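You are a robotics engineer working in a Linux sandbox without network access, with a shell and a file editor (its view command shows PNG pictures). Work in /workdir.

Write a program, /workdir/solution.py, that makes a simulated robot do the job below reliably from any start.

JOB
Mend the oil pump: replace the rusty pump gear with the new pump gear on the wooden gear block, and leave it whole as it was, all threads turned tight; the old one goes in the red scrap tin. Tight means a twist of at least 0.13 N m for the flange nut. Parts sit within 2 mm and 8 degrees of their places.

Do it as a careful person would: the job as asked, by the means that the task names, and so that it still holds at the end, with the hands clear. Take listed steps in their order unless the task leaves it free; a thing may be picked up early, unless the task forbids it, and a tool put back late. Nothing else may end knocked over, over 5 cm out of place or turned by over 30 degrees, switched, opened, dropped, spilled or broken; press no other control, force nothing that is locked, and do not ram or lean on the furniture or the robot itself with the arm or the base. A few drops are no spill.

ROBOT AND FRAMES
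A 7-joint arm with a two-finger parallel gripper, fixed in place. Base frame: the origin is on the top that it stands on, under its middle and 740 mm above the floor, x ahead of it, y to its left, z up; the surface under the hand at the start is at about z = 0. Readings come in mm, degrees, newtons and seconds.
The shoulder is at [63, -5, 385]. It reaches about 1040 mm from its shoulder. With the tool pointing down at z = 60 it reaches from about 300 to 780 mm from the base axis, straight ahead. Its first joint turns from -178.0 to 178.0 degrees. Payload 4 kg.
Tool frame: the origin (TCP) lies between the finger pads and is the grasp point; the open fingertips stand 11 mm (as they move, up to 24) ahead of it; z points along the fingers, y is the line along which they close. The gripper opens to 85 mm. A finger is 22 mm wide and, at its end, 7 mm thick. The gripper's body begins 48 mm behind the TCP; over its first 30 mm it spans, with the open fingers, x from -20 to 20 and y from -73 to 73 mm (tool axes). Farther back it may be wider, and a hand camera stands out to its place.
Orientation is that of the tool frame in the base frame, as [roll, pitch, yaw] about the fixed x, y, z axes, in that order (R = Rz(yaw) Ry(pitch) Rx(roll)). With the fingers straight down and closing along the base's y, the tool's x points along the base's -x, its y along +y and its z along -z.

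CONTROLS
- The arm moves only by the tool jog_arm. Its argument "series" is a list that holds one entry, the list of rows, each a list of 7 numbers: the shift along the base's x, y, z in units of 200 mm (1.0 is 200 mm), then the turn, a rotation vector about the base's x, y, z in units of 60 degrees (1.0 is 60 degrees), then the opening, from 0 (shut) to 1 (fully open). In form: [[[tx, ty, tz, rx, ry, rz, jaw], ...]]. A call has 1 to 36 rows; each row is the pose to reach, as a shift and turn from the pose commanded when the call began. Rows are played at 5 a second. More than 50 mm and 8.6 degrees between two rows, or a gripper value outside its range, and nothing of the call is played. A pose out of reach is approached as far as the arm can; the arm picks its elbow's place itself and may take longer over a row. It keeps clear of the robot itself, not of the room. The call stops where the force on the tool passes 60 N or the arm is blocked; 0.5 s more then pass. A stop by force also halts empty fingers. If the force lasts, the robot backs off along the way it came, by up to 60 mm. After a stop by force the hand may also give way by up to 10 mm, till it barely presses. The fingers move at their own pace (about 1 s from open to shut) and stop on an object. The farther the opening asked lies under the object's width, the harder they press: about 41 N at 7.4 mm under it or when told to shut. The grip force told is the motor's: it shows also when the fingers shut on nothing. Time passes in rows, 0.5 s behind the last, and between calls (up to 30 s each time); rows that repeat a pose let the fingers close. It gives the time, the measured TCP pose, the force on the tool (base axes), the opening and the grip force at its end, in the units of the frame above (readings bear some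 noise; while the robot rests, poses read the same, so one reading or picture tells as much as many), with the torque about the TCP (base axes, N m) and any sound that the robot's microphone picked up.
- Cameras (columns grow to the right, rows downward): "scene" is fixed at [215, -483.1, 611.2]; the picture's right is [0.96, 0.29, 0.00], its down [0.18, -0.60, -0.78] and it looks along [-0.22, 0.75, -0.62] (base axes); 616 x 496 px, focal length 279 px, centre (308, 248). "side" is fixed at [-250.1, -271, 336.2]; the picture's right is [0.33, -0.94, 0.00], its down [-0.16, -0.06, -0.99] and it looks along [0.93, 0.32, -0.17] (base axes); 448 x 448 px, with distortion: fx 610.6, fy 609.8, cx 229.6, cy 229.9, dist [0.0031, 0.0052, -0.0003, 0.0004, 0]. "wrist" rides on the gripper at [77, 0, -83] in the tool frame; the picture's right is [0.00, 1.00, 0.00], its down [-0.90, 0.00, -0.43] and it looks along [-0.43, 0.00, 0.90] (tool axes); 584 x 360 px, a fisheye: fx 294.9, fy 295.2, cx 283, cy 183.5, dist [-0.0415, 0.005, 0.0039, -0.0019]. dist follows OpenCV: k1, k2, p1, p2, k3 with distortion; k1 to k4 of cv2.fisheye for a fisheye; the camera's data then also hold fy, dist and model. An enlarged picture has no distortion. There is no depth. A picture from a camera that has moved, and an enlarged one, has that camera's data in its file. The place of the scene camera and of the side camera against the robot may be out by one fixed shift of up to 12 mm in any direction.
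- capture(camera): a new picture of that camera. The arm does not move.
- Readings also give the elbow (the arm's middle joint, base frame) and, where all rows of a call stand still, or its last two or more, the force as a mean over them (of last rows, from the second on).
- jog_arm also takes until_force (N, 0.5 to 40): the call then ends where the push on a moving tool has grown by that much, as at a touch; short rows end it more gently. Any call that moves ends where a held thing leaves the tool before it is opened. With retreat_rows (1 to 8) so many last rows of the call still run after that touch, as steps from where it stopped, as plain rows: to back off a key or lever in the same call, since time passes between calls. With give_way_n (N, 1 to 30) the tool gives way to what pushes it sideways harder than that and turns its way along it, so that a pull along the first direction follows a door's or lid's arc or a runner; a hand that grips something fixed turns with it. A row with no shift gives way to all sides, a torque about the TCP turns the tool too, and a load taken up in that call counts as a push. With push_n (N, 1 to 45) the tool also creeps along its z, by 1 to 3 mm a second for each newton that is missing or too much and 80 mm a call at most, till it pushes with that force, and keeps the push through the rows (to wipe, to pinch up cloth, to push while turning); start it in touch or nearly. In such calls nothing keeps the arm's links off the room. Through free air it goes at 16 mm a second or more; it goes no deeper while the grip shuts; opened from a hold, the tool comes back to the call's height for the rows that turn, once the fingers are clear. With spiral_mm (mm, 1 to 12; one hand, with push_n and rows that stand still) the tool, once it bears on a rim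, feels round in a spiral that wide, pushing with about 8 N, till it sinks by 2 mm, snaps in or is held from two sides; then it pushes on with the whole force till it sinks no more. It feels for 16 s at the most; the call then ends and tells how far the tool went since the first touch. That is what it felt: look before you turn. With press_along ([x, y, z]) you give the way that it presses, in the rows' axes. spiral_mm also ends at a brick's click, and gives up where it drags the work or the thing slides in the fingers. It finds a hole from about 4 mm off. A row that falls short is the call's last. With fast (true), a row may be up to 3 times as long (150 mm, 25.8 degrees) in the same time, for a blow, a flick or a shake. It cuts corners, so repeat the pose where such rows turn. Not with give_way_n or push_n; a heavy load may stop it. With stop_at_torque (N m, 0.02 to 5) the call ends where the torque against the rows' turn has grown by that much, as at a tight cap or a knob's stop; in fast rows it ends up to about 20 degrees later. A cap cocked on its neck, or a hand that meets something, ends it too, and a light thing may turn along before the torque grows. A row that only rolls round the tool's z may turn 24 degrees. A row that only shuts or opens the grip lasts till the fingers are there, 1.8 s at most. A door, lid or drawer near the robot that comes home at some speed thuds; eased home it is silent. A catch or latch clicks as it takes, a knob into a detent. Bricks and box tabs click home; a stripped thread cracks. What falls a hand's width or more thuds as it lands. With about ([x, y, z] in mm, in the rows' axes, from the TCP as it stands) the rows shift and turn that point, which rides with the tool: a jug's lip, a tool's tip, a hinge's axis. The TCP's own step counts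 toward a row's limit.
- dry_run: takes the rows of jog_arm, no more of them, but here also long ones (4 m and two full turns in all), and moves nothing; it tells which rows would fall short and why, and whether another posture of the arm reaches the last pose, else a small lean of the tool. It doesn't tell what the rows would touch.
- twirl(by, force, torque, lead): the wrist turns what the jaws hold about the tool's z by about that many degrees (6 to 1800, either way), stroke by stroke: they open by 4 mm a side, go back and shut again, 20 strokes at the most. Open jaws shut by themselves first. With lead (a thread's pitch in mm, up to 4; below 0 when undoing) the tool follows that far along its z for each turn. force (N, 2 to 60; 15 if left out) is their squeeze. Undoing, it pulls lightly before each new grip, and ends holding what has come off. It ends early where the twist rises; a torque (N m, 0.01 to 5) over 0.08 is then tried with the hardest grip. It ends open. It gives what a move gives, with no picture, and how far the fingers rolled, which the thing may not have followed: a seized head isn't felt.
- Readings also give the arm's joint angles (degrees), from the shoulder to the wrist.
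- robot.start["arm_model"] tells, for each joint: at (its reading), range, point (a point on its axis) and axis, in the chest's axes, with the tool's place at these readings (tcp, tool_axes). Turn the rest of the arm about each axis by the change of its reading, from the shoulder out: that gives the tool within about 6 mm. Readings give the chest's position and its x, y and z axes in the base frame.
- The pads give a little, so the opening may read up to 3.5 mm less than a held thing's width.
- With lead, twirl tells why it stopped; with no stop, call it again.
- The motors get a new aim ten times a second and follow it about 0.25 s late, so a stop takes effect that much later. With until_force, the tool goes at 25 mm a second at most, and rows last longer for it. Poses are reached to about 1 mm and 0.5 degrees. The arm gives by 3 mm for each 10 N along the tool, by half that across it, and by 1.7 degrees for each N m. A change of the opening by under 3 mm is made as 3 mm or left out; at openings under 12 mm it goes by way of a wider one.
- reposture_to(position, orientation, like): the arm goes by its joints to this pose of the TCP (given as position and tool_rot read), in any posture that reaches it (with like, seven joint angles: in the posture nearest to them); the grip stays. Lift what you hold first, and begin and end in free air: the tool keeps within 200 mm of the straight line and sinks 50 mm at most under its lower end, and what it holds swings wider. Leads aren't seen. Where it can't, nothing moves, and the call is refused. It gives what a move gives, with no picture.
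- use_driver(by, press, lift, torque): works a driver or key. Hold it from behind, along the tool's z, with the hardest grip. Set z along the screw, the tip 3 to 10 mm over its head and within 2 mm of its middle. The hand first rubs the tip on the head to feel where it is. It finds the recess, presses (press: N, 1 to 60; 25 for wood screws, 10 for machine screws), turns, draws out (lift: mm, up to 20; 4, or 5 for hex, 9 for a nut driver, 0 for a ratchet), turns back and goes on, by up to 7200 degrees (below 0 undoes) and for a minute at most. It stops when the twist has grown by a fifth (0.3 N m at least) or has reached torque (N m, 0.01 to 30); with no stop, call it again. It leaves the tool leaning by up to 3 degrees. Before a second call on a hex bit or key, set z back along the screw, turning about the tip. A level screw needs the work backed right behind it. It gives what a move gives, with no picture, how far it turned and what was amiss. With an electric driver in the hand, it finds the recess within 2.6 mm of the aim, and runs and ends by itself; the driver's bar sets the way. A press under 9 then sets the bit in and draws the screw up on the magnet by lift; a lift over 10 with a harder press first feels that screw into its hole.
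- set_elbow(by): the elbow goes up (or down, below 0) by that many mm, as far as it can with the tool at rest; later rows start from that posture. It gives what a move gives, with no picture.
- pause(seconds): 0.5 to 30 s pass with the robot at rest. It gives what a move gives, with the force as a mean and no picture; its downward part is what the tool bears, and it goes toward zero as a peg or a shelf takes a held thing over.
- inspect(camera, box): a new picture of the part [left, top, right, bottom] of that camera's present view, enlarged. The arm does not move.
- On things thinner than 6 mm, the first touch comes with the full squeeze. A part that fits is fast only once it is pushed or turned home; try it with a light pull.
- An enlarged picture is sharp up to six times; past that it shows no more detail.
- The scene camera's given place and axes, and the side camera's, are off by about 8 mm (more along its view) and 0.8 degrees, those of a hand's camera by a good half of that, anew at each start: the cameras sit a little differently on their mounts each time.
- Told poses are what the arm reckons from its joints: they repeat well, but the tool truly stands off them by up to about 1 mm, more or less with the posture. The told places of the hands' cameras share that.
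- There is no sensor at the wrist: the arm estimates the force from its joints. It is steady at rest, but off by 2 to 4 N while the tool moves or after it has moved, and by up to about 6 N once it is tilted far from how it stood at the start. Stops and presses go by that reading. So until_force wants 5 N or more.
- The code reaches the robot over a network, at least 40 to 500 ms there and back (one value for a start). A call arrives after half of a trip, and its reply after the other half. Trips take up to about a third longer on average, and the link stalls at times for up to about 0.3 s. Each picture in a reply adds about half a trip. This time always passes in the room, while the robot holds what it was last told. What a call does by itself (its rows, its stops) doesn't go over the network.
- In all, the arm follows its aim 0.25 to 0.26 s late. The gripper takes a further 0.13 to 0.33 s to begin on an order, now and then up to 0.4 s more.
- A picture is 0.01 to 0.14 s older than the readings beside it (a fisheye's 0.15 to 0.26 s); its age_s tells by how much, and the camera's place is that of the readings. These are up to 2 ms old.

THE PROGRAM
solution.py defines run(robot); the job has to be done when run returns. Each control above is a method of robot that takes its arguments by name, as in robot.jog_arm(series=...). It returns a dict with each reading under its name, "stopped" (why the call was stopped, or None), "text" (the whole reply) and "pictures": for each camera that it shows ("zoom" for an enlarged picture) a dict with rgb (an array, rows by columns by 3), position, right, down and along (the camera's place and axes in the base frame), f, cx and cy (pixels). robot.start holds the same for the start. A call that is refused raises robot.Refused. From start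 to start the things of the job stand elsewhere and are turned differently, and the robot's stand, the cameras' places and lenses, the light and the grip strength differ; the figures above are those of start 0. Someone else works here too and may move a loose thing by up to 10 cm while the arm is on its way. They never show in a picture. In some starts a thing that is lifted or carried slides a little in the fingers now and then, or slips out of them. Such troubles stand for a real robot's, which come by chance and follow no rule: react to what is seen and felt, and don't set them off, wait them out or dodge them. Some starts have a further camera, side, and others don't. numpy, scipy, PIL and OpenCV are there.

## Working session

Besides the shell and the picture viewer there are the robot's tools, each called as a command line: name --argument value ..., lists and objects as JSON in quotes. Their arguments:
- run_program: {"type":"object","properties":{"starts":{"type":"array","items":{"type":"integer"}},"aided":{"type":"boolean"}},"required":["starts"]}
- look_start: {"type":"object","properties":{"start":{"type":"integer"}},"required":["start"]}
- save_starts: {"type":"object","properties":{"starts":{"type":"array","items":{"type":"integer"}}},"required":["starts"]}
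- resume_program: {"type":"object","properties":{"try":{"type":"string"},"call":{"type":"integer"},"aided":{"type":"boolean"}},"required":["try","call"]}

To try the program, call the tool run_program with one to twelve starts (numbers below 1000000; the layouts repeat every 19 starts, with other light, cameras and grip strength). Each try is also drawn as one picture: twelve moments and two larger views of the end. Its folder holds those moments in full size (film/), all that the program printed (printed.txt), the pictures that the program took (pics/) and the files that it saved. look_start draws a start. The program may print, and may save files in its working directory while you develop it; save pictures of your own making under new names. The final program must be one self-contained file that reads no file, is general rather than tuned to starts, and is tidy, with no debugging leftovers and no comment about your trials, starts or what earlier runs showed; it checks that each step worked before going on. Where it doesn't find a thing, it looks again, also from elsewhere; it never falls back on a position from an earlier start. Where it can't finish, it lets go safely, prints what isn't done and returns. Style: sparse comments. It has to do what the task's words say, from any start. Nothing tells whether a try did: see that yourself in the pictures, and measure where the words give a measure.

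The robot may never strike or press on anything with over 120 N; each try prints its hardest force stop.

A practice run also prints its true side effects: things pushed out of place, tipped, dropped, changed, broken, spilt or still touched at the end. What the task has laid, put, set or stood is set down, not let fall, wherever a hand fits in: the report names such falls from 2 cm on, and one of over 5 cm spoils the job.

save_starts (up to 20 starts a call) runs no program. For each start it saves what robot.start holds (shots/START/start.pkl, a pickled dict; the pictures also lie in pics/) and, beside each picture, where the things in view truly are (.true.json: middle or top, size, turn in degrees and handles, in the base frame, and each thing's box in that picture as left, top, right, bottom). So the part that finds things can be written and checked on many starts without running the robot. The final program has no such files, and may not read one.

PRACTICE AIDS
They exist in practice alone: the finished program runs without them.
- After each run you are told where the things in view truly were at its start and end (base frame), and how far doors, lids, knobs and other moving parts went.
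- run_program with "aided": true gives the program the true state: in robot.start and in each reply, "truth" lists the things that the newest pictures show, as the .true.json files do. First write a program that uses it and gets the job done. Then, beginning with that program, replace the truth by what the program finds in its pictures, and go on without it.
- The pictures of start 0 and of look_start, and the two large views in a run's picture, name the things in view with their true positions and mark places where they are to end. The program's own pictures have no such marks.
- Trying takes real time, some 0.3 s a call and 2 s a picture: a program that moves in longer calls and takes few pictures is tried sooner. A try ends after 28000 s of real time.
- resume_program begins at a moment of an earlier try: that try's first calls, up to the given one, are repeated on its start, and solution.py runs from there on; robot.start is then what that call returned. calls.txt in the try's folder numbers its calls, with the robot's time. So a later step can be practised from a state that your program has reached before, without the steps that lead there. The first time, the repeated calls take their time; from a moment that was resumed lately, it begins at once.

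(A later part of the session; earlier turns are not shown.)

```bash
cd /workdir && cat p3_parts.py p4_arm.py p5_table.py
```

```text
# ---------------------------------------------------------------- the pump and its parts

STUD_X, GEAR_X = 56.0, 18.0
GEAR_Z, PLATE_Z, COVER_Z, NUT_Z, STUD_TOP = 42.0, 54.5, 57.0, 76.0, 92.0
PITCH = 1.5
LID = rounded(140, 55.8, 16.3)


def base_shape():
    shape = Shape((96, 51), 0, STUD_TOP, 2.5)
    shape.fill(rounded(190, 100, 1), 0, 10)
    shape.ring(rounded(190, 100, 1), 10)
    shape.fill(rounded(140, 50.8, 17), 10, 52)
    shape.ring(rounded(140, 50.8, 17), 10.1)
    for x in (-STUD_X, STUD_X):
        shape.fill(circle(5, x), 52, STUD_TOP)
        shape.ring(circle(3.8, x), STUD_TOP)
    return shape


def add_cover(shape, z):
    shape.fill(LID, z, z + 19)
    shape.ring(LID, z + 19)
    for x in (-GEAR_X, GEAR_X):
        shape.fill(circle(10, x), z + 19, z + 23)
        shape.ring(circle(10, x), z + 23)
        shape.ring(circle(11.4, x), z + 19)
    return shape


def whole_pump_shape():
    shape = add_cover(base_shape(), COVER_Z)
    shape.fill(LID, 52, COVER_Z)
    for x in (-STUD_X, STUD_X):
        shape.fill(circle(10, x), NUT_Z, NUT_Z + 12)
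    return shape


def open_pump_shape():
    shape = base_shape()
    shape.fill(rounded(18, 76, 1), 16, 34)
    for x, y in grid((-83, 83), (-38, 38)):
        shape.fill(circle(7, x, y), 10, 15)
    return shape


def cover_shape():
    shape = add_cover(Shape((71, 29), 0, 23, 2.5), 0)
    shape.ring(LID, 0)
    for side in (-1, 1):
        shape.ring(circle(5.8, side * STUD_X), 0, 19)
        shape.ring(circle(7, side * GEAR_X), 0)
    return shape


def plate_shape():
    shape = Shape((71, 29), -2.5, 2.5, 2.5)
    shape.fill(LID, -2.5, 2.5)
    shape.ring(LID, -2.5, 2.5)
    for x, radius in ((-STUD_X, 5.9), (-GEAR_X, 7.5), (GEAR_X, 7.5), (STUD_X, 5.9)):
        shape.fill(circle(radius, x), -2.5, 2.5, solid=False)
        shape.ring(circle(radius, x), -2.5, 2.5)
    return shape


def nut_shape():
    shape, hexagon = Shape((11, 11), 0, 12, 1.0), circle(9.55, corners=6)
    shape.fill(circle(10.4), 0, 2)
    shape.ring(circle(10.4), 0)
    shape.fill(hexagon, 2, 12)
    shape.ring(hexagon, 12)
    for x, y in hexagon:
        shape.stroke([(x, y, 3), (x, y, 12)])
    shape.fill(circle(5), 0, 12, solid=False)
    shape.ring(circle(5), 0, 12)
    return shape


def gear_teeth():
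    flank = np.array([(12.3, 1.2, 0), (16.5, 1.2, 0), (20.9, 0.2, 0)])
    tooth = np.vstack([flank * (1, -1, 1), flank[::-1], 12.3 * unit(18)])
    return np.vstack([tooth @ spin(a).T for a in range(0, 360, 36)])[:, :2]


def gear_face_shape():
    """The upper end of a gear: all that shows of it in its pocket."""
    shape = Shape((21, 21), -28, 28, 1.5)
    shape.fill(gear_teeth(), -10, 10)
    shape.ring(gear_teeth(), 10)
    shape.cylinder(6.5, 10, 28)
    shape.ring(circle(5.5), 28)
    return shape


def gear_shape():
    shape = gear_face_shape()
    shape.ring(gear_teeth(), -10)
    for a in range(0, 360, 36):
        shape.stroke([20.9 * unit(a) + z * UP for z in (-10, 10)])
    shape.cylinder(6.5, -28, -10)
    shape.ring(circle(5.5), -28)
    shape.ring(circle(6.5), -10, 10)
    return shape


def tin_shape():
    shape = Shape((61, 51), 0, 35, 3.0)
    shape.fill(rounded(121, 101, 10), 0, 35)
    shape.fill(rounded(112, 92, 7), 5, 35, solid=False)
    shape.ring(rounded(120, 100, 10), 34)
    shape.ring(rounded(114, 94, 7), 35)
    return shape


def grounded(shape, R):
    """The pose in which a shape so turned touches the table."""
    return Pose(-(shape.hull @ R[2]).min() * UP, R)


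def tipped(tilts, yaws, rolls=(0,)):
    return [spin(yaw) @ turn((0, tilt, 0)) @ spin(roll) for tilt in tilts for yaw in yaws for roll in rolls]


def attitudes(step, most, rolls):
    """Rotations that lean an axis every way, by up to most degrees, and roll about it."""
    return [turn(tilt * unit(way)) @ spin(roll) for tilt in range(0, most + 1, step) for roll in rolls
            for way in np.linspace(0, 360, max(1, round(360 * unit(tilt)[1] / step)), endpoint=False)]


# tool: the tool's pose in the part's frame; true: the grip holds the part as it is to be fitted
Grip = namedtuple("Grip", "tool width true cost")


class Part:
    """A loose part. Its pose is sure once it has been seen there and not let go or lost since.

    plain: the agreement at which it counts as seen; room: discs of bare table that it needs;
    rests, odd_rests, perches: how it may be turned on the flat, against other things and over its seat;
    stages: the leans from which it does not fall back; anchors: where a makeshift grip may take it.
    """

    def __init__(self, name, shape, pose, seat, grey=True):
        self.name, self.shape, self.pose, self.seat, self.grey = name, shape, pose, seat, grey
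        self.sure = pose is not None
        self.misses = []
        self.size, self.middle = norm(shape.hull).max(), shape.skin[:, 2].mean()
        self.step, self.leeway = np.clip(self.size / 16, 1.3, 3.5), max(30, 0.85 * self.size)

    def top(self, pose):
        return pose.at(self.shape.hull)[:, 2].max()

    def flipped(self, pose):
        return pose @ Pose(2 * self.middle * UP, turn((180, 0, 0)))

    def facing_up(self, pose):
        """The same pose, told with the upper end up, or else towards the arm, if both ends are alike."""
        return self.flipped(pose) if self.ends_alike and pose.axis @ (UP - 0.25 * unit(heading(pose.p))) < 0 else pose

    def true_grip(self, x, tips, yaw):
        return Grip(Pose(np.array([x, 0, tips + finger_tip(self.width)]), down(yaw)), self.width, True, abs(x))

    def makeshift_grips(self, pose, swerves=(0,), sides=(0, -6, 6)):
        """Grips on a part that lies badly or in a tight spot."""
        for yaw, swerve, pitch, bank in itertools.product(self.grip_yaws(pose), swerves, range(-45, 46, 15), self.banks):
            R = pose.R.T @ spin(yaw + swerve) @ turn((bank, pitch, 0)) @ down(0)
            points = self.shape.skin[::len(self.shape.skin) // 4000 + 1] @ R
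            for anchor, side, bite in itertools.product(self.anchors, sides, self.bites):
                tips = np.asarray(anchor) @ R + (side, 0, bite)
                span = pinch(points - tips)
                if span is not None:
                    width = span[1] - span[0]
                    tool = Pose(R @ (tips + (0, np.mean(span), -finger_tip(width))), R)
                    cost = 2 * lean(-R[:, 2]) + norm(anchor[:2]) + abs(side) + abs(bank) - 2 * bite + width / 2
                    yield Grip(tool, width, False, cost)


def pinch(points):
    """Where pads would stop on points (in tool axes, from the fingertips); None if they would not hold."""
    x, _, z = points.T
    between = points[(np.abs(x) < 12.5) & (z < 1.5)]
    if len(between) < 20 or z[np.abs(x) < 22].min() < -34:
        return None
    span = between[:, 1].min(), between[:, 1].max()
    padded = between[(np.abs(between[:, 0]) < 9.5) & (between[:, 2] < -1.5)]
    contacts = [padded[np.abs(padded[:, 1] - y) < 0.9, ::2] for y in span]
    if min(map(len, contacts)) and norm(contacts[0].mean(0) - contacts[1].mean(0)) < 0.3 * np.ptp(span) < 21:
        return span
    return None


class Lid(Part):
    """The cover or the wear plate, gripped across its width."""
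    width, plain, room, stages, facet = 56, 0.48, ((-45, 42), (0, 58), (45, 42)), (0, 15, 57, 90), 90
    rests = tipped([0], range(0, 180, 5))
    odd_rests = attitudes(15, 60, range(0, 180, 7)) + tipped((75, 90), range(0, 360, 6), (0, 90))
    perches, banks, bites = attitudes(5, 15, [0]), (0, -15, 15, -30, 30), (3, 6, 9, 13, 18)

    def __init__(self, name, shape, seat, tips, ends_alike, grey):
        super().__init__(name, shape, seat, seat, grey)
        self.tips, self.ends_alike = tips, ends_alike
        self.anchors = [(x, y, self.middle) for x in (0, 18, -18, 36, -36, 48, -48) for y in (0, 18, -18)]

    def grips(self, pose):
        return [self.true_grip(x, self.tips, yaw) for x in (0, 10, -10, 20, -20, 30, -30) for yaw in (0, 180)]

    def grip_yaws(self, pose):
        yaw = pose.yaw if abs(pose.R[2, 0]) < 0.7 else heading(pose.R[:, 1]) + 90
        return yaw, yaw + 180


class Round(Part):
    banks, bites, facet = (0,), (1, 3, 5, 7), 1

    def grip_yaws(self, pose):
        return np.arange(0, 360, 30) + (heading(pose.axis) if 10 < lean(pose.axis) < 170 else pose.yaw)


class Gear(Round):
    """Gripped by the upper end of its shaft."""
    width, plain, room, stages, ends_alike = 13, 0.35, ((0, 50),), (0, 53, 90), True
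    rests = tipped([0], range(0, 36, 6)) + tipped([53], range(0, 360, 10), [18]) + tipped([90], range(0, 180, 10), [18])
    odd_rests, perches = attitudes(13, 91, (0, 12, 24)), attitudes(9, 27, (0, 9, 18, 27))
    anchors = [(0, 0, z) for z in (23, 0, -23)] + [15 * unit(a) for a in range(0, 360, 60)]

    def grips(self, pose):
        return [self.true_grip(0, 13, yaw) for yaw in range(0, 360, 18)]


class Nut(Round):
    """Gripped by its hexagon, above the flange."""
    width, plain, room, stages, ends_alike = 17, 0.45, ((0, 38),), (0, 15, 30, 101, 120), False
    rests = tipped((0, 180), range(0, 60, 10)) + tipped([98], range(0, 360, 12), (0, 30))
    odd_rests, perches = attitudes(20, 180, (0, 20, 40)), attitudes(10, 20, (0, 15, 30, 45))
    anchors = [(0, 0, 6)]

    def grips(self, pose):
        return [self.true_grip(0, 4, yaw) for yaw in range(30, 360, 60)]
# ---------------------------------------------------------------- arm and hand camera

UPPER_ARM, FOREARM, WRIST = 421.0, 314.0, 310.0


class Slipped(Exception):
    """The held part has left the fingers."""


class Blocked(Trouble):
    """The arm met something where it expected free air."""


def tilt_and_yaw(R):
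    axis = np.cross(-UP, R[:, 2])
    tilt = axis / max(norm(axis), 1e-9) * lean(-R[:, 2])
    return tilt, heading((turn(-tilt) @ R)[:, 0])


def apart(a, b):
    return norm(a.p - b.p) + 0.5 * norm(rotvec(a.R @ b.R.T))


def between(start, goal, step=38.0):
    shift, rotation = goal.p - start.p, rotvec(goal.R @ start.R.T)
    count = int(np.ceil(max(1, norm(shift) / step, norm(rotation) / 8)))
    return [Pose(start.p + shift * t, turn(rotation * t) @ start.R) for t in np.arange(1, count + 1) / count]


class Arm:
    """Turns absolute poses into the robot's rows, which count from the commanded pose (aim)."""

    def __init__(self, robot):
        self.robot = robot
        self.hub = flat(robot.start["arm_model"]["point"][0])
        self.shoulder = flat(self.hub, robot.start["chest position"][2] + robot.start["arm_model"]["point"][1][2])
        self.held_width, self.squeeze = None, 0.0
        self.read(robot.start, reset=True)
        self.jaw = OPEN

    def read(self, reply, reset=False):
        self.reply, self.width = reply, reply["width"]
        self.pose = Pose(np.array(reply["position"], float),
                         Rotation.from_euler("xyz", reply["tool_rot"], degrees=True).as_matrix())
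        if reset:
            self.aim = self.pose
        if self.held_width and ("left the tool" in (reply["stopped"] or "") or self.width < 0.6 * self.held_width):
            self.held_width = None
            raise Slipped
        return reply

    def rows(self, poses, jaws):
        return [[[float(v) for v in (*(pose.p - self.aim.p) / 200, *rotvec(pose.R @ self.aim.R.T) / 60, jaw / OPEN)]
                 for pose, jaw in zip(poses, jaws)]]

    def play(self, poses, jaw=None, **guards):
        """Run through poses; False if the call was stopped or fell short."""
        jaws = np.broadcast_to(self.jaw if jaw is None else jaw, len(poses))
        for i in range(0, len(poses), 36):
            reply = self.robot.jog_arm(series=self.rows(poses[i:i + 36], jaws[i:i + 36]), **guards)
            self.aim, self.jaw = poses[i:i + 36][-1], jaws[i:i + 36][-1]
            ended = bool(reply["stopped"]) or "out of reach" in reply["text"]
            self.read(reply, reset=ended)
            if ended:
                return False
        return True

    def fly(self, poses, jaw=None):
        """Run through poses in free air, and keep the aim in step with the readings; False if it fell short."""
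        jaws = np.broadcast_to(self.jaw if jaw is None else jaw, len(poses))
        way = [self.aim] + poses
        arrived = self.play(poses + poses[-1:], np.r_[jaws, jaws[-1]])
        if self.reply["stopped"]:
            back = way[:max(1, np.argmin([apart(pose, self.pose) for pose in way]))][::-1]
            self.play(between(self.aim, back[0]) + back)
            raise Blocked("the arm was stopped on its way")
        share = 1.0 if norm(self.pose.p - self.aim.p) > 3 else 0.3
        self.aim = Pose(self.aim.p + share * (self.pose.p - self.aim.p),
                        turn(share * rotvec(self.pose.R @ self.aim.R.T)) @ self.aim.R)
        return arrived

    def feel(self, goal, force=7):
        """Go straight to goal; False if something was touched first."""
        return self.play(between(self.aim, goal, 15), until_force=force)

    def spiral(self):
        """Feel round for the hole under what the tool bears on."""
        self.read(self.robot.jog_arm(series=self.rows([self.aim] * 2, [self.jaw] * 2), push_n=8, spiral_mm=3), reset=True)

    def grip(self, width):
        self.held_width = None
        self.play([self.aim], width)
        self.squeeze = max(self.squeeze, self.reply["grasp_force"])

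    def bearing(self, point):
        return heading(point - self.hub)

    def radius(self, point):
        return norm(point[..., :2] - self.hub[:2])

    def within_reach(self, point):
        far = np.interp(point[2], (140, 220, 330), (725, 700, 650))
        return self.hub + np.clip(self.radius(point), 285, far) * unit(self.bearing(point)) + point[2] * UP

    def roll(self, pose):
        """About where the last joint stands at a pose."""
        return wrap(tilt_and_yaw(pose.R)[1] - self.bearing(pose.p))

    def at_ease(self, pose):
        """Whether the elbow and the wrist keep off their stops at a pose."""
        line = pose.p - WRIST * pose.axis - self.shoulder
        span = norm(line)
        if not 241 + lean(-pose.axis) / 2 < span < UPPER_ARM + FOREARM - 5:
            return False
        along, across = (span ** 2 + FOREARM ** 2 - UPPER_ARM ** 2) / (2 * span), line * line[2] / span ** 2 - UP
        forearm = along * line / span + np.sqrt(FOREARM ** 2 - along ** 2) * across / norm(across)
        return forearm @ pose.axis > FOREARM * unit(108)[0]

    def reaches(self, *poses):
        return "would fall short" not in self.robot.dry_run(series=self.rows(poses, [self.jaw] * len(poses)))

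    def arc(self, start, goal):
        """Poses round the arm's foot that never wind the wrist past its stop."""
        joint = self.reply["joint angles"][6]
        ends = np.array([[self.bearing(pose.p), self.radius(pose.p), pose.p[2], self.roll(pose), *tilt_and_yaw(pose.R)[0]]
                         for pose in (start, goal)])
        ends[0, 3] = joint + wrap(ends[0, 3] - joint)
        span = ends[1] - ends[0]
        length = norm([np.radians(span[0]) * ends[:, 1].max(), span[1], span[2]])
        count = int(np.ceil(max(1, length / 38, (abs(span[0] + span[3]) + norm(span[4:])) / 8)))
        return [Pose(self.hub + radius * unit(bearing) + z * UP, turn(tilt) @ down(bearing + roll))
                for bearing, radius, z, roll, *tilt in np.linspace(*ends, count + 1)[1:]]

    def travel(self, goal, level, jaw=None, rise=38):
        """Up to level, across, and down to goal."""
        for _ in range(4):
            start, end = (Pose(flat(pose.p, max(level, pose.p[2])), pose.R) for pose in (self.aim, goal))
            if level > 200:
                start = Pose(self.within_reach(start.p), start.R)
            lift = between(self.aim, start, rise) if start.p[2] > self.aim.p[2] + 0.5 else []
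            path = self.arc(start, end) + (between(end, goal) if end.p[2] > goal.p[2] else [])
            if self.fly(lift + path, [self.jaw] * len(lift) + [self.jaw if jaw is None else jaw] * len(path)):
                return
            if apart(self.pose, goal) < 6:
                return
            self.ease()
        raise Blocked("the arm does not reach where it has to go")

    def ease(self):
        """A small step away from the stops: up, more upright and towards the middle of the reach."""
        tilt, yaw = tilt_and_yaw(self.aim.R)
        step = 10 * UP + 5 * np.sign(480 - self.radius(self.aim.p)) * unit(self.bearing(self.aim.p))
        self.fly(between(self.aim, Pose(self.aim.p + step, turn(0.8 * tilt) @ down(yaw))))

    def unwind(self, bearing):
        """Go back to the plain posture, at that bearing, if the wrist has flipped; True if it had."""
        if max(abs(self.reply["joint angles"][i]) for i in (2, 4)) < 92:
            return False
        level = max(180, self.aim.p[2])
        try:
            self.travel(Pose(self.hub + 285 * unit(bearing) + 180 * UP, down(bearing)), level, OPEN)
        except Blocked:
            if self.pose.p[2] < 175:
                raise
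        try:
            self.read(self.robot.reposture_to(position=self.reply["position"], orientation=self.reply["tool_rot"],
                                              like=[bearing, 22, 0, 134, 0, 25, 0]), reset=True)
        except self.robot.Refused:
            pass
        return True


class Eye:
    """The hand camera, hung on the tool pose that the arm tells."""

    def __init__(self, arm):
        self.arm = arm
        self.wide = View(arm.robot.start["pictures"]["wrist"])
        self.seat = arm.pose.inv @ self.wide.camera
        self.mount = Pose(self.wide.camera.R.T @ (self.wide.camera.p - arm.pose.p), EYE)

    def view(self, reply, name):
        return View(reply["pictures"][name], self.mount, self.arm.pose, self.arm.width)

    def capture(self):
        return self.view(self.arm.robot.capture(camera="wrist"), "wrist")

    def zoom(self, centre, half):
        size = np.array(self.wide.rgb.shape[1::-1])
        low = np.clip(centre - half, 0, np.maximum(size - 2 * half, 0))
        box = [int(v) for v in (*low, *np.minimum(low + 2 * half, size))]
        return self.view(self.arm.robot.inspect(camera="wrist", box=box), "zoom")

    def look(self, point, radius):
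        """An enlarged view of a ball of that radius."""
        self.wide.camera = Pose(self.arm.pose.p, self.arm.pose.R @ self.seat.R) @ self.mount
        half = self.wide.lens["f"] * np.arctan(radius / norm(point - self.wide.camera.p))
        return self.zoom(self.wide.project(point), max(half, 49))

    def tiles(self):
        size = np.array(self.wide.rgb.shape[1::-1])
        return [self.zoom(size / 2 + shift, 100) for shift in grid((-92, 92), (-80, 80))]
# ---------------------------------------------------------------- the table

class Survey:
    """Maps of the table, a cell a millimetre, from sets of pictures taken at several places."""

    def __init__(self, looks, centre, half):
        self.looks, self.corner = looks, flat(centre) - (half, half, 0)
        self.cells = np.float32(patch(flat(centre), half, 1))
        textures, tints, seen = map(np.array, zip(*map(self.mosaic, looks)))
        # Only what lies in the table's plane looks alike from every place.
        votes, pairs = np.zeros(self.cells.shape[:2]), seen.sum(0) * (seen.sum(0) - 1) / 2
        for (a, in_a), (b, in_b) in itertools.combinations(zip(textures, seen), 2):
            votes += in_a & in_b & (blurred(a * b, 6) > 0.65 * np.sqrt(blurred(a * a, 6) * blurred(b * b, 6) + 1e-10))
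        self.seen, level = pairs > 0, votes > 0.11 * pairs
        tints -= np.median(tints[seen & level][::50], axis=0)
        coloured = np.array([norm(tint) > 0.14 for tint in tints])
        self.bare = level & ~(coloured & seen).any(0)
        floor = ndimage.binary_fill_holes(self.bare) & (votes > 0) & ~(coloured & seen).any(0)
        specks = ndimage.label(~floor)[0]
        self.floor = floor | (np.bincount(specks.ravel())[specks] < 900)
        self.coloured = ndimage.binary_opening((coloured & seen).sum(0) > 0.6 * seen.sum(0), iterations=2)
        self.red = (red(*np.moveaxis(tints, -1, 0)) & seen).sum(0) > 0.6 * seen.sum(0)

    @cached_property
    def inland(self):
        """How far each cell lies within the table's outline, outside of which there may be a drop or a wall."""
        outline, core = np.zeros(self.floor.shape, np.uint8), np.uint8(depth(self.floor) > 20)
        if core.any():
            cv2.fillConvexPoly(outline, cv2.convexHull(cv2.findNonZero(core)), 1)
        return depth(np.pad(grown(outline > 0, 20), 1))[1:-1, 1:-1]

    def mosaic(self, views):
        layers, sharpest = np.zeros((*self.cells.shape[:2], 4), np.float32), np.zeros(self.cells.shape[:2])
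        for view in views:
            pixels = np.vstack([np.float32(view.project(strip)) for strip in np.array_split(self.cells, 16)])
            scale = view.lens["f"] / view.camera.p[2]
            image = np.log(blurred(view.rgb, scale) + 6)
            grey = image.mean(2)
            layer = np.dstack([grey - blurred(grey, 4 * scale), image - grey[..., None]])
            sharpness = ndimage.minimum_filter(view.shows(pixels), 13) * scale
            layers[sharpness > sharpest] = view.sample(layer, pixels)[sharpness > sharpest]
            sharpest = np.maximum(sharpness, sharpest)
        return layers[..., 0], layers[..., 1:], sharpest > 0

    def index(self, points):
        cells = np.clip(np.round(points - self.corner).astype(int), 0, len(self.cells) - 1)
        return cells[..., 0], cells[..., 1]

    def relief(self, *placed):
        """The heights of shapes at their poses."""
        heights = np.zeros(self.cells.shape[:2], np.float32)
        for shape, pose in placed:
            points = pose.at(shape.skin)
            np.maximum.at(heights, self.index(points), points[:, 2] + 0.7)
        return ndimage.grey_closing(heights, 3)

    def blobs(self, mask, size, count):
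        """The middles of the patches of a mask that are most nearly of that size."""
        merit = blurred(mask, 0.5 * size) - blurred(mask, 1.3 * size)
        peaks = (merit == ndimage.maximum_filter(merit, 31)) & (merit > 0.06)
        return self.cells[peaks][np.argsort(-merit[peaks])[:count]]

    def views_of(self, point, size):
        """From each set, the picture that shows most of a ball."""
        ball = point + box_points((-size, -size, 0), (size, size, 0), size / 2)
        shares = [[(view.shows(view.project(ball)).mean(), view) for view in views] for views in self.looks]
        best = [max(share, key=lambda item: item[0]) for share in shares]
        return [view for share, view in best if share > 0.4]


@lru_cache(maxsize=100)
def hand_points(width):
    """Points of the fingers, the gripper's body, the wrist and the camera (tool frame)."""
    finger = np.vstack([box_points(low, high, 3 if i < 2 else 6) for i, (low, high) in enumerate(finger_boxes(width))])
    return np.vstack([finger, finger * (1, -1, 1), box_points((-22, -73, -78), (22, 73, -48), 8),
                      box_points((-45, -60, -350), (45, 60, -80), 15), box_points((50, -30, -120), (102, 30, -72), 8)])
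```

```bash
cd /workdir && cat p6_bench.py
```

```text
# ---------------------------------------------------------------- finding things

HIGH, MIDDLE, LOW = 330.0, 220.0, 130.0
Thing = namedtuple("Thing", "shape pose")


class Bench:
    """What is known of the pump, the parts and the table, and the looks that find it out."""

    def __init__(self, robot):
        self.arm = Arm(robot)
        self.eye = Eye(self.arm)
        self.whole, self.body = whole_pump_shape(), open_pump_shape()
        self.tin = Thing(tin_shape(), None)
        self.parts = []
        self.table = self.headroom = None

    def hover(self, point, z, roll=0.0):
        """Bring the open, empty hand over a point, or as near as it reaches."""
        if self.headroom is not None:
            z = max(z, self.headroom[self.table.index(self.arm.within_reach(flat(point, z)))])
        place = self.arm.within_reach(flat(point, z))
        goal = Pose(place, down(self.arm.bearing(place) + roll))
        self.arm.travel(goal, z, OPEN)
        if self.unwind():
            self.arm.travel(goal, max(z, self.arm.aim.p[2]), OPEN)

    def unwind(self):
        return self.table is not None and self.arm.unwind(self.arm.bearing(self.pump.p))

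    def rolls(self, *angles):
        return sorted(angles, reverse=self.arm.roll(self.arm.aim) > 0)

    def tiles(self, point, z):
        looks = []
        for roll in self.rolls(-60, 0, 60):
            self.hover(point, z, roll)
            looks.append(self.eye.tiles())
        return looks

    def pump_guesses(self, view):
        """Where a picture shows something like the pump on its green base, with a rating."""
        cells = patch(10 * UP, 800, 10)
        cells = cells[view.tinted(cells, green) & (np.abs(self.arm.radius(cells) - 500) < 330)]
        turns = tipped([0], range(0, 180, 6))
        rim = np.c_[circle(1) * (86, 44), np.full(40, 10)]
        found = [search([view], self.whole, turns, patch(flat(centre), 84, 4), most=80)[0]
                 for centre in np.unique(np.round(cells[:, :2] / 120), axis=0) * 120]
        return [(score + 0.5 * view.tinted(pose.at(rim), green).mean(), pose) for score, pose in found]

    def find_pump(self):
        arm = self.arm
        guesses = self.pump_guesses(View(arm.robot.start["pictures"]["scene"])) + self.pump_guesses(self.eye.capture())
        lookouts = [arm.hub + 480 * unit(arm.bearing(arm.pose.p) + swing) for swing in (0, -35, 35)]
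        for _ in range(12):
            score, guess = max(guesses, key=lambda item: item[0], default=(0, None))
            if score > 0.45:
                guesses = [item for item in guesses if norm(item[1].p - guess.p) > 60]
                self.hover(guess.p, HIGH)
                view = self.eye.look(guess.p + 40 * UP, 170)
                pose = search([view], self.whole, tipped([0], range(0, 180, 4)), patch(guess.p, 70, 2.5))[0][1]
                pose = fit([view], self.whole, pose, (10, 10, 10, 1, 1, 5), reach=3)
                if agreement([view], self.whole, pose) > 0.45:
                    return Pose(flat(pose.p), spin(pose.yaw))
            elif lookouts:
                self.hover(lookouts.pop(0), HIGH)
                guesses += self.pump_guesses(self.eye.capture())
        raise Trouble("the pump was not found")

    def take_bearings(self):
        """Measure the pump and the camera's mount, and map the table."""
        pump = self.find_pump()
        looks = self.tiles(pump.p, HIGH)
        views = [self.eye.look(pump.p + 40 * UP, 125)]
        # Opposite rolls tell the camera's offset, shifts at one roll tell its turn.
        for (x, z), roll in zip(((65, 140), (-65, 140), (0, 180), (-65, 140), (65, 140)), self.rolls(-90, -90, 0, 90, 90)):
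            self.hover(pump.at((x, 0, 0)), z, roll)
            views.append(self.eye.look(pump.p + 55 * UP, 115))
        self.pump, self.eye.mount = calibrate(views, self.whole, pump, self.eye.mount)
        if agreement(views, self.whole, self.pump) < 0.5:
            raise Trouble("the pump could not be measured")
        for view in itertools.chain(*looks):
            view.camera = view.told @ self.eye.mount
        self.map_table(looks)

    def map_table(self, looks):
        """Map the table round the pump, and farther along it while there is little room for parts."""
        arm, visited = self.arm, [self.pump.p]
        while True:
            self.table = table = Survey(looks, self.pump.p, 440)
            free = depth(table.floor) * (np.abs(arm.radius(table.cells) - 480) < 185)
            away = np.min([norm(table.cells - place) for place in visited], 0)
            merit = (np.minimum(away, 260) + free) * (free > 30) * (away > 100) * (table.inland > 125)
            if (free > 65).sum() > 30000 or len(visited) > 2 or not merit.any():
                break
            visited.append(flat(table.cells.reshape(-1, 3)[merit.argmax()]))
            looks = looks + self.tiles(visited[-1], HIGH)
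        self.fixed = table.relief((self.body, self.pump))
        self.find_tin(*table.blobs(table.red, 60, 2))
        known = ndimage.maximum_filter(ndimage.binary_fill_holes(self.fixed + table.relief(self.tin) > 0), 25)
        clutter = ndimage.binary_fill_holes(table.coloured & ~known)
        # Wide stretches that are neither table nor low things may rise steeply, as the leaflet does.
        beyond = grown(~ndimage.binary_fill_holes(grown(depth(table.floor | known | clutter) > 14, 14 + 35)), 35)
        self.clutter, self.inland = clutter & ~beyond, np.minimum(depth(~beyond), table.inland)
        self.walls = np.float32(np.minimum(2 * depth(beyond), 270) * (arm.radius(table.cells) > 300))
        self.headroom = ndimage.maximum_filter(self.walls, 201) - 45

    def surveys(self, near):
        yield Survey(self.tiles(near, MIDDLE), near, 230)
        yield Survey(self.tiles(self.pump.p, HIGH), self.pump.p, 360)
        for side in (1, -1):
            centre = self.arm.hub + 480 * unit(self.arm.bearing(self.pump.p) + 25 * side)
            yield Survey(self.tiles(centre, HIGH), centre, 320)

    def see_tin(self, guess):
        """Measure the tin near a guess; False if it is not there."""
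        view, shape = self.eye.look(guess + 20 * UP, 150), self.tin.shape
        _, pose = search([view], shape, tipped([0], range(0, 180, 4)), patch(guess, 45, 2))[0]
        floor = pose.at(box_points((-50, -40, 10), (50, 40, 10), 10))
        if view.tinted(floor, red).sum() < max(0.7 * view.shows(view.project(floor)).sum(), 20):
            return False
        self.tin = Thing(shape, pose)
        return True

    def find_tin(self, *guesses):
        blobs = (guess for survey in self.surveys(self.pump.p) for guess in survey.blobs(survey.red, 60, 2))
        for guess in itertools.chain(guesses, blobs):
            self.hover(guess, MIDDLE)
            if self.see_tin(guess):
                return
        raise Trouble("the scrap tin was not found")

    def others(self, part):
        return [other for other in self.parts if other is not part and other.pose is not None]

    def heights(self, part, clutter=40):
        """The heights of all that may be in the way of a part."""
        things = self.table.relief(self.tin, *[(other.shape, other.pose) for other in self.others(part)])
        return np.maximum.reduce([self.fixed, self.walls, things, np.float32(clutter) * self.clutter])

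    def screen(self, part, views):
        """Tell the views what may stand before a part; returns those heights."""
        heights = self.heights(part, clutter=20)
        for view in views:
            view.height_at = lambda points: heights[self.table.index(points)]
        return heights

    def rate(self, part, views, pose):
        """How likely the pictures show this part, and no other, at a pose."""
        taken = any(other.shape is part.shape and norm(other.pose.p - pose.p) < 12 for other in self.others(part))
        mirage = sum(norm(miss - pose.p) < 8 for miss in part.misses) > 1
        off_colour = all((view.vividness(pose.at(part.shape.skin[::20])) < 0.25) != part.grey for view in views)
        odds = 0.9 if lean(pose.axis) > 150 and not part.ends_alike else 1.0
        return (0.0 if taken or mirage or off_colour else odds * agreement(views, part.shape, pose)), pose

    def matches(self, part, views, places, turns, heights):
        """Poses at which pictures may show a part that rests on what lies at those places, best first."""
        cells, found = np.ravel_multi_index(self.table.index(places), heights.shape), []
        for R in turns:
            probes = part.shape.skin[::len(part.shape.skin) // 300] @ R.T
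            under = heights.take(cells[..., None] + probes[:, :2].round().astype(int) @ (len(heights), 1), mode="clip")
            places[..., 2] = (under - np.float32(probes[:, 2])).max(2)
            found += search(views, part.shape, [R], places, most=70)
        return [pose for _, pose in best_of(found)]

    def strange_spots(self, part, survey):
        """Where a survey shows something unknown on the bare table or on the wooden things."""
        cells = self.table.index(survey.cells)
        known = ndimage.maximum_filter(self.heights(part), 17)[cells] > 0
        on_wood = ndimage.minimum_filter(self.clutter & self.table.coloured, 9)[cells] & ~survey.coloured
        strange = survey.seen & ((~survey.bare & ~known) | on_wood) & (np.abs(self.arm.radius(survey.cells) - 480) < 300)
        spots = survey.blobs(strange, min(part.size, 45), 9)
        busy = blurred(~survey.bare & ~known, 2 * part.size + 15)[survey.index(spots)]
        return [(spot, np.clip(part.size, 22, 36)) for spot in spots[np.argsort(busy > 0.4, kind="stable")[:5]]]

    def nooks(self, survey, near):
        """Where a part that was dropped near a point would not stand out: on and between other things."""
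        spots = patch(flat(near), 140, 70).reshape(-1, 3)
        busy = ndimage.uniform_filter(np.float32(~survey.bare), 71)[survey.index(spots)] > 0.1
        return [(spot, 36) for spot in spots[busy & (norm(spots - flat(near)) < 165) & (self.walls[self.table.index(spots)] < 70)]]

    def guesses(self, part, survey, spots, turns):
        """The likeliest pose of a part at each spot of a survey, with its score, best first."""
        heights, found = self.screen(part, itertools.chain(*survey.looks)), []
        for centre, half in spots:
            views = survey.views_of(centre, part.size + 15)
            if views:
                poses = self.matches(part, views, patch(centre, half, part.step), turns, heights)[:3]
                found += best_of([self.rate(part, views, fit(views, part.shape, pose, (4, 4, 4, 6, 6, 6), reach=2.5))
                                  for pose in poses], 1)
        return best_of(found)

    def near_poses(self, part, views, guess):
        """Ever wider sets of poses round a guess."""
        heights, around = self.screen(part, views), patch(guess.p, 20, part.step)
        yield [guess]
        poses = self.matches(part, views, around, part.rests, heights)[:4]
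        if norm(flat(guess.p - part.seat.p)) < 40:
            places = stack(patch(part.seat.p, 6, 1.5), np.arange(0, part.size + 10, 3)[:16])
            poses += [pose for _, pose in search(views, part.shape, [R @ part.seat.R for R in part.perches], places)[:4]]
        yield poses
        yield self.matches(part, views, around, part.rests, self.fixed)[:3]
        yield self.matches(part, views, around, part.odd_rests, heights)[:8]

    def examine(self, part, guess):
        """Look for a part close to a guess, from two sides that the pump does not hide."""
        views, found = [], []
        aside = flat(guess.p - self.pump.at((np.clip(self.pump.inv.at(guess.p)[0], -50, 50), 0, 0)))
        aside *= np.interp(norm(aside), (20, 30, 60, 110), (0, 1.6, 0.8, 0)) * (guess.p[2] < 45)
        for roll in self.rolls(-55, 55):
            self.hover(guess.p + aside, max(LOW, part.top(guess) + 45), roll)
            views.append(self.eye.look(guess.p, part.size + 28))
        for poses in self.near_poses(part, views, guess):
            poses = [fit(views, part.shape, pose, (5, 5, 5, 8, 8, 8), reach=part.step + 0.5) for pose in poses]
            poses += [part.flipped(pose) for pose in poses if not part.ends_alike]
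            found += [self.rate(part, views, fit(views, part.shape, pose, (3, 3, 3, 5, 5, 5))) for pose in poses]
            score, pose = best_of(found)[0]
            if score > 1.3 * part.plain:
                break
        if score < part.plain:
            return False
        pose = part.facing_up(pose)
        if isinstance(part, Lid) and abs(wrap(pose.yaw - part.pose.yaw)) > 90:
            pose = Pose(pose.p, pose.R @ spin(180))
        part.pose, part.sure = pose, True
        return True

    def hunt(self, part, near):
        """Find a part whose place is not sure; near is where it was last known to be."""
        if norm(flat(near - self.tin.pose.p)) < 150:
            self.find_tin(self.tin.pose.p)
        if self.examine(part, part.pose):
            return
        if 15 < norm(flat(part.pose.p - part.seat.p)) < 80 and self.examine(part, part.seat.shifted(15 * UP)):
            return
        for survey in self.surveys(near):
            spots, tried = (self.strange_spots(part, survey), self.nooks(survey, near)), []
            for turns, some in itertools.product((part.rests, part.odd_rests), spots):
                for score, guess in self.guesses(part, survey, some, turns)[:3]:
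                    if score > 0.7 * part.plain and all(norm(guess.p - place) > 10 for place in tried):
                        if self.examine(part, guess):
                            return
                        tried.append(guess.p)
        if not part.misses:
            raise Trouble(f"the {part.name} was not found")
        part.misses = []
        self.hunt(part, near)
```

```bash
cd /workdir && cat p7_hand.py
```

```text
# ---------------------------------------------------------------- handling parts

CARRY = STUD_TOP + 8


class Jammed(Exception):
    """The held part does not go into its place."""


class Hand:
    """Picks parts up, however they lie, and sets them down."""

    def __init__(self, bench):
        self.bench, self.arm, self.eye = bench, bench.arm, bench.eye
        self.part = self.held = None

    def clash(self, heights, tool, *widths):
        """By how much the hand would dip into things."""
        points = tool.at(np.vstack([hand_points(round(width)) for width in widths]))
        return (heights[self.bench.table.index(points)] - points[:, 2]).max()

    def comfortable(self, tool):
        """Whether a tool pose keeps the wrist off its stops and does not swing the arm out towards the room."""
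        arm, wrist = self.arm, tool.p - WRIST * tool.axis
        swing, span = (abs(wrap(arm.bearing(p) - arm.bearing(self.bench.pump.p))) for p in (wrist, tool.p))
        outward = arm.radius(wrist) < arm.radius(tool.p) - 150 and abs(arm.roll(tool)) < 75
        back = tool.shifted(-35 * tool.axis)
        return (abs(arm.roll(tool)) < 125 and swing < max(span + 12, 30) and lean(-tool.axis) < (57 if outward else 47)
                and all(map(arm.at_ease, (tool, back, Pose(flat(back.p, max(back.p[2], LOW + 20)), tool.R)))))

    def choose_grip(self, part, failed):
        """The best grip that has room for the hand, with its opening; None if there is none."""
        lowest = part.pose.at(part.shape.hull)[:, 2].min()
        on_wood = lowest > 10 and self.bench.clutter[self.bench.table.index(part.pose.p)]
        heights = np.maximum(self.bench.heights(part, lowest if on_wood else 40), lowest - 4)
        for grips in (part.grips(part.pose), part.makeshift_grips(part.pose),
                      part.makeshift_grips(part.pose, (0, -10, 10), (-4, 4, -8, 8, -11, 11))):
            options = []
            for grip in grips:
                tool = part.pose @ grip.tool
                if (self.clash(heights, tool, grip.width + 6) < 0.5 and self.comfortable(tool)
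                        and not any(apart(tool, other) < 7 for other in failed)):
                    awkward = isinstance(part, Lid) and abs(self.arm.roll(part.seat @ grip.tool)) > 120
                    options.append((-grip.cost - 0.1 * abs(self.arm.roll(tool)) - 50 * awkward, grip, tool))
            for margin, spare in ((9, 15), (3, 15), (3, 8), (1, 6)):
                widened = ndimage.maximum_filter(heights, margin)
                for _, grip, tool in best_of(options):
                    if (self.clash(widened, tool, grip.width + spare, grip.width) < 0.5
                            and self.arm.reaches(tool.shifted(-35 * tool.axis), tool)):
                        return grip, grip.width + spare
        return None

    def confirm(self, part):
        """A last look from close by; False if the part is no longer there."""
        view = self.eye.look(part.pose.p, part.size + 10)
        self.bench.screen(part, [view])
        if view.sees(view.outline(part.shape, part.pose)[0]).mean() < 0.3:
            return True
        pose = search([view], part.shape, [part.pose.R], patch(part.pose.p, 3, 0.6))[0][1]
        pose = fit([view], part.shape, pose, (2, 2, 0.2, 0.3, 0.3, 4), reach=1.5)
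        if agreement([view], part.shape, pose) < 0.75 * part.plain:
            part.misses.append(part.pose.p)
            return False
        part.pose = pose
        return True

    def grasp(self, part, grip, opening):
        """Close the fingers on a part; False if that failed."""
        arm, tool = self.arm, part.pose @ grip.tool
        self.bench.unwind()
        try:
            arm.travel(tool.shifted(-35 * tool.axis), max(LOW, part.top(part.pose) + 45), opening)
        except Blocked:
            return False
        if self.confirm(part):
            tool = part.pose @ grip.tool
            arm.fly(between(arm.aim, tool.shifted(-24 * tool.axis)))
            if arm.feel(tool) or norm(arm.pose.p - tool.p) < 1.5:
                arm.grip(0)
                if abs(arm.width - grip.width - 1) < (4 if grip.true else 6):
                    self.part, self.held, arm.held_width, part.misses = part, grip.tool.inv, arm.width, []
                    return True
            self.let_go(opening)
        part.sure = False
        return False

    def pushes(self, part):
        """Where shut fingers could start a push on a part and by how much to go, each with a merit."""
        table, heights = self.bench.table, self.bench.heights(part)
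        widened, free = ndimage.maximum_filter(heights, 5), depth(table.floor & (heights == 0))
        points = part.pose.at(part.shape.skin[::5])
        for angle, reach, side in itertools.product(part.pose.yaw + np.arange(0, 360, 15), (75, 45), (0, 0.25, -0.25, 0.5, -0.5)):
            way, across = unit(angle), unit(angle + 90)
            shifts = np.linspace(0, reach * way, 8)
            snags = [(heights[table.index(points + shift)] - points[:, 2]).max() for shift in shifts[:-1]]
            line = part.pose.p + side * part.size * across
            ahead = points[np.abs((points - line) @ across) < 6]
            if len(ahead) and max(snags) < max(snags[0], 0) + 2:
                rear = ahead[ahead @ way < (ahead @ way).min() + 3]
                foot = line + ((rear[0] - line) @ way - 17) * way
                for z, yaw in itertools.product(np.arange(1.5, rear[:, 2].max() - 1.5, 3), angle + np.arange(0, 360, 45)):
                    start = Pose(flat(foot, z + finger_tip(0)), down(yaw))
                    if self.comfortable(start) and all(self.clash(widened, start.shifted(s), 0) < 0 for s in shifts):
                        yield free[table.index(points + shifts[-1])].mean() - 20 * abs(side), start, shifts[-1]
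                        break

    def shove(self, part):
        """Push a part that the fingers cannot get round towards open table."""
        arm, pushes = self.arm, best_of(self.pushes(part))
        part.sure = False
        if not pushes:
            part.misses.append(part.pose.p)
            return
        _, start, shift = pushes[0]
        arm.travel(Pose(flat(start.p, LOW), start.R), LOW, 0)
        if arm.feel(start):
            arm.feel(start.shifted(shift), 14)
            arm.fly([arm.aim.shifted(-0.05 * shift)])
        part.pose = part.pose.shifted(0.8 * flat(arm.aim.p - start.p))
        arm.fly(between(arm.aim, Pose(flat(arm.aim.p, LOW), start.R)))

    def take(self, part):
        """End with a part held true; one that lies badly is first laid better."""
        failed, near = [], part.pose.p
        for _ in range(12):
            if not part.sure:
                self.bench.hunt(part, near)
            choice = self.choose_grip(part, failed)
            if choice is None:
                self.shove(part)
            elif not self.grasp(part, *choice):
                failed.append(part.pose @ choice[0].tool)
            elif choice[0].true:
                return
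            else:
                self.right(part)
                near = part.pose.p
        raise Trouble(f"the {part.name} could not be picked up")

    def let_go(self, opening=None):
        arm = self.arm
        self.part = None
        arm.grip(opening or min(arm.width + 14, OPEN))
        arm.fly(between(arm.aim, arm.aim.shifted(-35 * arm.aim.axis), 18))

    def carry(self, pose):
        """Bring the held part to a pose, no higher than what is on the way asks for."""
        arm, table, goal = self.arm, self.bench.table, pose @ self.held.inv
        heights = ndimage.maximum_filter(np.maximum(self.bench.heights(self.part), 50 * ~table.floor), 41)
        heights = np.clip(heights + 15, self.part.leeway, CARRY)
        points = np.vstack([self.held.at(self.part.shape.skin[::10]), hand_points(round(arm.width))])
        level = max((heights[table.index(tool.at(points))] - points @ tool.R[2]).max() for tool in [arm.aim] + arm.arc(arm.aim, goal))
        arm.travel(goal, level, rise=14)

    def check_hold(self):
        """Measure how the part sits in the fingers."""
        arm, shape, size = self.arm, self.part.shape, self.part.size
        pose, (x, y, z) = arm.pose @ self.held, arm.pose.R.T
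        view = self.eye.look(pose.p, size + 8)
        best = fit([view], shape, pose, (3, 1, 0.7, 0.3, 1.5, 2), arm.pose.R)
        # A small part hardly shows its distance, so a slide is taken to be along the fingers.
        turns, places = [turn(a * y) @ pose.R for a in (0, -4, 4, -8, 8, -13, 13)], patch(pose.p, 8, 0.8, (z, x * (size / 73) ** 1.5))
        slid = fit([view], shape, search([view], shape, turns, places, most=80)[0][1], (size / 50, 1, 3, 1, 4, 4), arm.pose.R)
        if agreement([view], shape, slid) > agreement([view], shape, best) + 0.06:
            best = slid
        if agreement([view], shape, best) > 0.85 * self.part.plain:
            self.held = arm.pose.inv @ best

    def gap(self, pose):
        return (self.arm.pose @ self.held).p[2] - pose.p[2]

    def set_down(self, pose, slack=9):
        """Lower the held part till it stands, and let go; False if it did not meet its ground within slack of there."""
        arm, part = self.arm, self.part
        self.carry(pose.shifted(part.leeway * UP))
        tool = pose @ self.held.inv
        if arm.feel(tool.shifted(12 * UP), 9):
            arm.feel(tool.shifted(-max(6, slack / 3) * UP), 6)
        if not arm.reply["stopped"] or self.gap(pose) > slack:
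            return False
        part.pose, part.sure = pose, abs(self.gap(pose)) < 9
        self.let_go()
        return True

    def places(self, part, turns, near):
        """Poses on bare table, away from its edge, where a held part and the hand have room; best first."""
        bench, table, arm = self.bench, self.bench.table, self.arm
        heights = bench.heights(part)
        free = np.minimum(depth(table.floor & (heights == 0)), bench.inland - 15)
        open_way = depth(heights == bench.fixed)
        heights = ndimage.maximum_filter(heights, 15)
        points = table.cells[::10, ::10].reshape(-1, 3)
        points = points[np.abs(arm.radius(points) - 480) < 185]
        ways = np.linspace(points, flat(part.seat.p), 8)
        crossings = np.maximum(part.size - open_way[table.index(ways)], 0).mean(0)
        bother = norm(points - flat(near)) + 3 * crossings + 1.5 * np.maximum(150 - bench.inland[table.index(points)], 0)
        options = []
        for cost, R in turns:
            spare = np.min([free[table.index(points + x * flat(R[:, 0]))] - radius for x, radius in part.room], 0)
            merits = 3 * np.minimum(spare, 22) - cost - bother
            rest = grounded(part.shape, R)
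            sink = -(rest @ self.held.inv).at(hand_points(arm.width + 14))[:, 2].min()
            if sink < 6:
                rest = rest.shifted(max(sink, 0) * UP)
                options += [(merit, rest.shifted(p)) for merit, p in zip(merits[spare > 0], points[spare > 0])]
        for _, pose in best_of(options):
            tool = pose @ self.held.inv
            if self.comfortable(tool) and self.clash(heights, tool, arm.width + 14) < 0.5 and arm.reaches(tool):
                yield pose

    def lay(self, part, choices, slacks):
        """Set the held part down at the first good place that the choices give."""
        for slack in slacks:
            pose = next(choices(), None)
            if pose is None:
                break
            if self.set_down(pose, slack):
                return
            self.bench.table.floor &= norm(self.bench.table.cells - flat(pose.p)) > 40
        raise Trouble(f"there is no room to put the {part.name} down")

    def park(self, part):
        if isinstance(part, Lid):
            yaw, near = part.seat.yaw, part.seat.p
        else:
            yaw, near = (self.arm.aim @ self.held).yaw, 2.2 * part.seat.p - 1.2 * self.bench.pump.p
        turns = [(abs(a) / 2, spin(yaw + a)) for a in (0, 30, -30, 60, -60, 90, -90)]
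        self.lay(part, lambda: self.places(part, turns, near), (9, 60, 60))

    def give_up(self):
        """Put the held part on bare table, or else back where it was taken from."""
        try:
            self.park(self.part)
        except Trouble:
            if not self.set_down(self.part.pose, 60):
                self.let_go()

    def right(self, part):
        """Lay a part that is held askew down nearer to upright, its upper end towards the arm."""
        arm, pose = self.arm, part.pose
        way = heading(pose.axis - 0.6 * (lean(pose.axis) > 150) * arm.aim.axis)
        roll = part.facet * round(heading((turn((0, -lean(pose.axis), 0)) @ spin(-way) @ pose.R)[:, 0]) / part.facet)
        near = arm.hub + np.clip(arm.radius(pose.p), 480, 600) * unit(arm.bearing(pose.p))

        def choices():
            for tilt in (*part.stages, lean(pose.axis)):
                R, aimed = turn((0, tilt, 0)) @ spin(roll), tilt > 30
                swings = (0, 35, -35, 65, -65) if aimed else range(-180, 180, 30)
                turns = [(abs(a) * aimed, spin(arm.bearing(near) + 180 + a) @ R) for a in swings]
                yield from (place for place in self.places(part, turns, near) if not aimed or arm.radius(place.p) > 420)
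            yield from self.places(part, [(0, spin(a) @ pose.R) for a in range(0, 360, 45)], near)

        self.lay(part, choices, (60, 60, 60))
        part.sure = False

    def insert(self, seat, entry, slack):
        """Lower the held part from entry above its seat till it is within slack of it."""
        arm = self.arm
        self.carry(seat.shifted(entry * UP))
        for attempt in range(3):
            self.check_hold()
            arm.fly(between(arm.aim, seat.shifted(entry * UP) @ self.held.inv))
            for _ in range(3):
                arm.feel(seat.shifted(-3.5 * UP) @ self.held.inv, 8)
                stuck = self.gap(seat)
                if stuck < slack:
                    return
                if attempt > 0:
                    arm.spiral()
                if self.gap(seat) > stuck - 1.5:
                    break
                seat = Pose(flat((arm.pose @ self.held).p, seat.p[2]), seat.R)
            arm.fly(between(arm.aim, arm.aim.shifted((entry - self.gap(seat)) * UP), 12))
        raise Jammed

    def transfer(self, part, put):
        """Take a part and put it, gripping it anew whenever it slips from the fingers or jams."""
        for _ in range(8):
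            try:
                if self.part is not part:
                    self.take(part)
                try:
                    return put(part)
                except Jammed:
                    self.park(part)
                    part.sure = False
            except Slipped:
                self.lose(part)
        raise Trouble(f"the {part.name} could not be brought to its place")

    def lose(self, part):
        pose = self.arm.pose @ self.held
        ground = self.bench.heights(part)[self.bench.table.index(pose.p)]
        part.pose, part.sure = grounded(part.shape, pose.R).shifted(flat(pose.p, min(ground, 45))), False
        self.let_go(OPEN)
```

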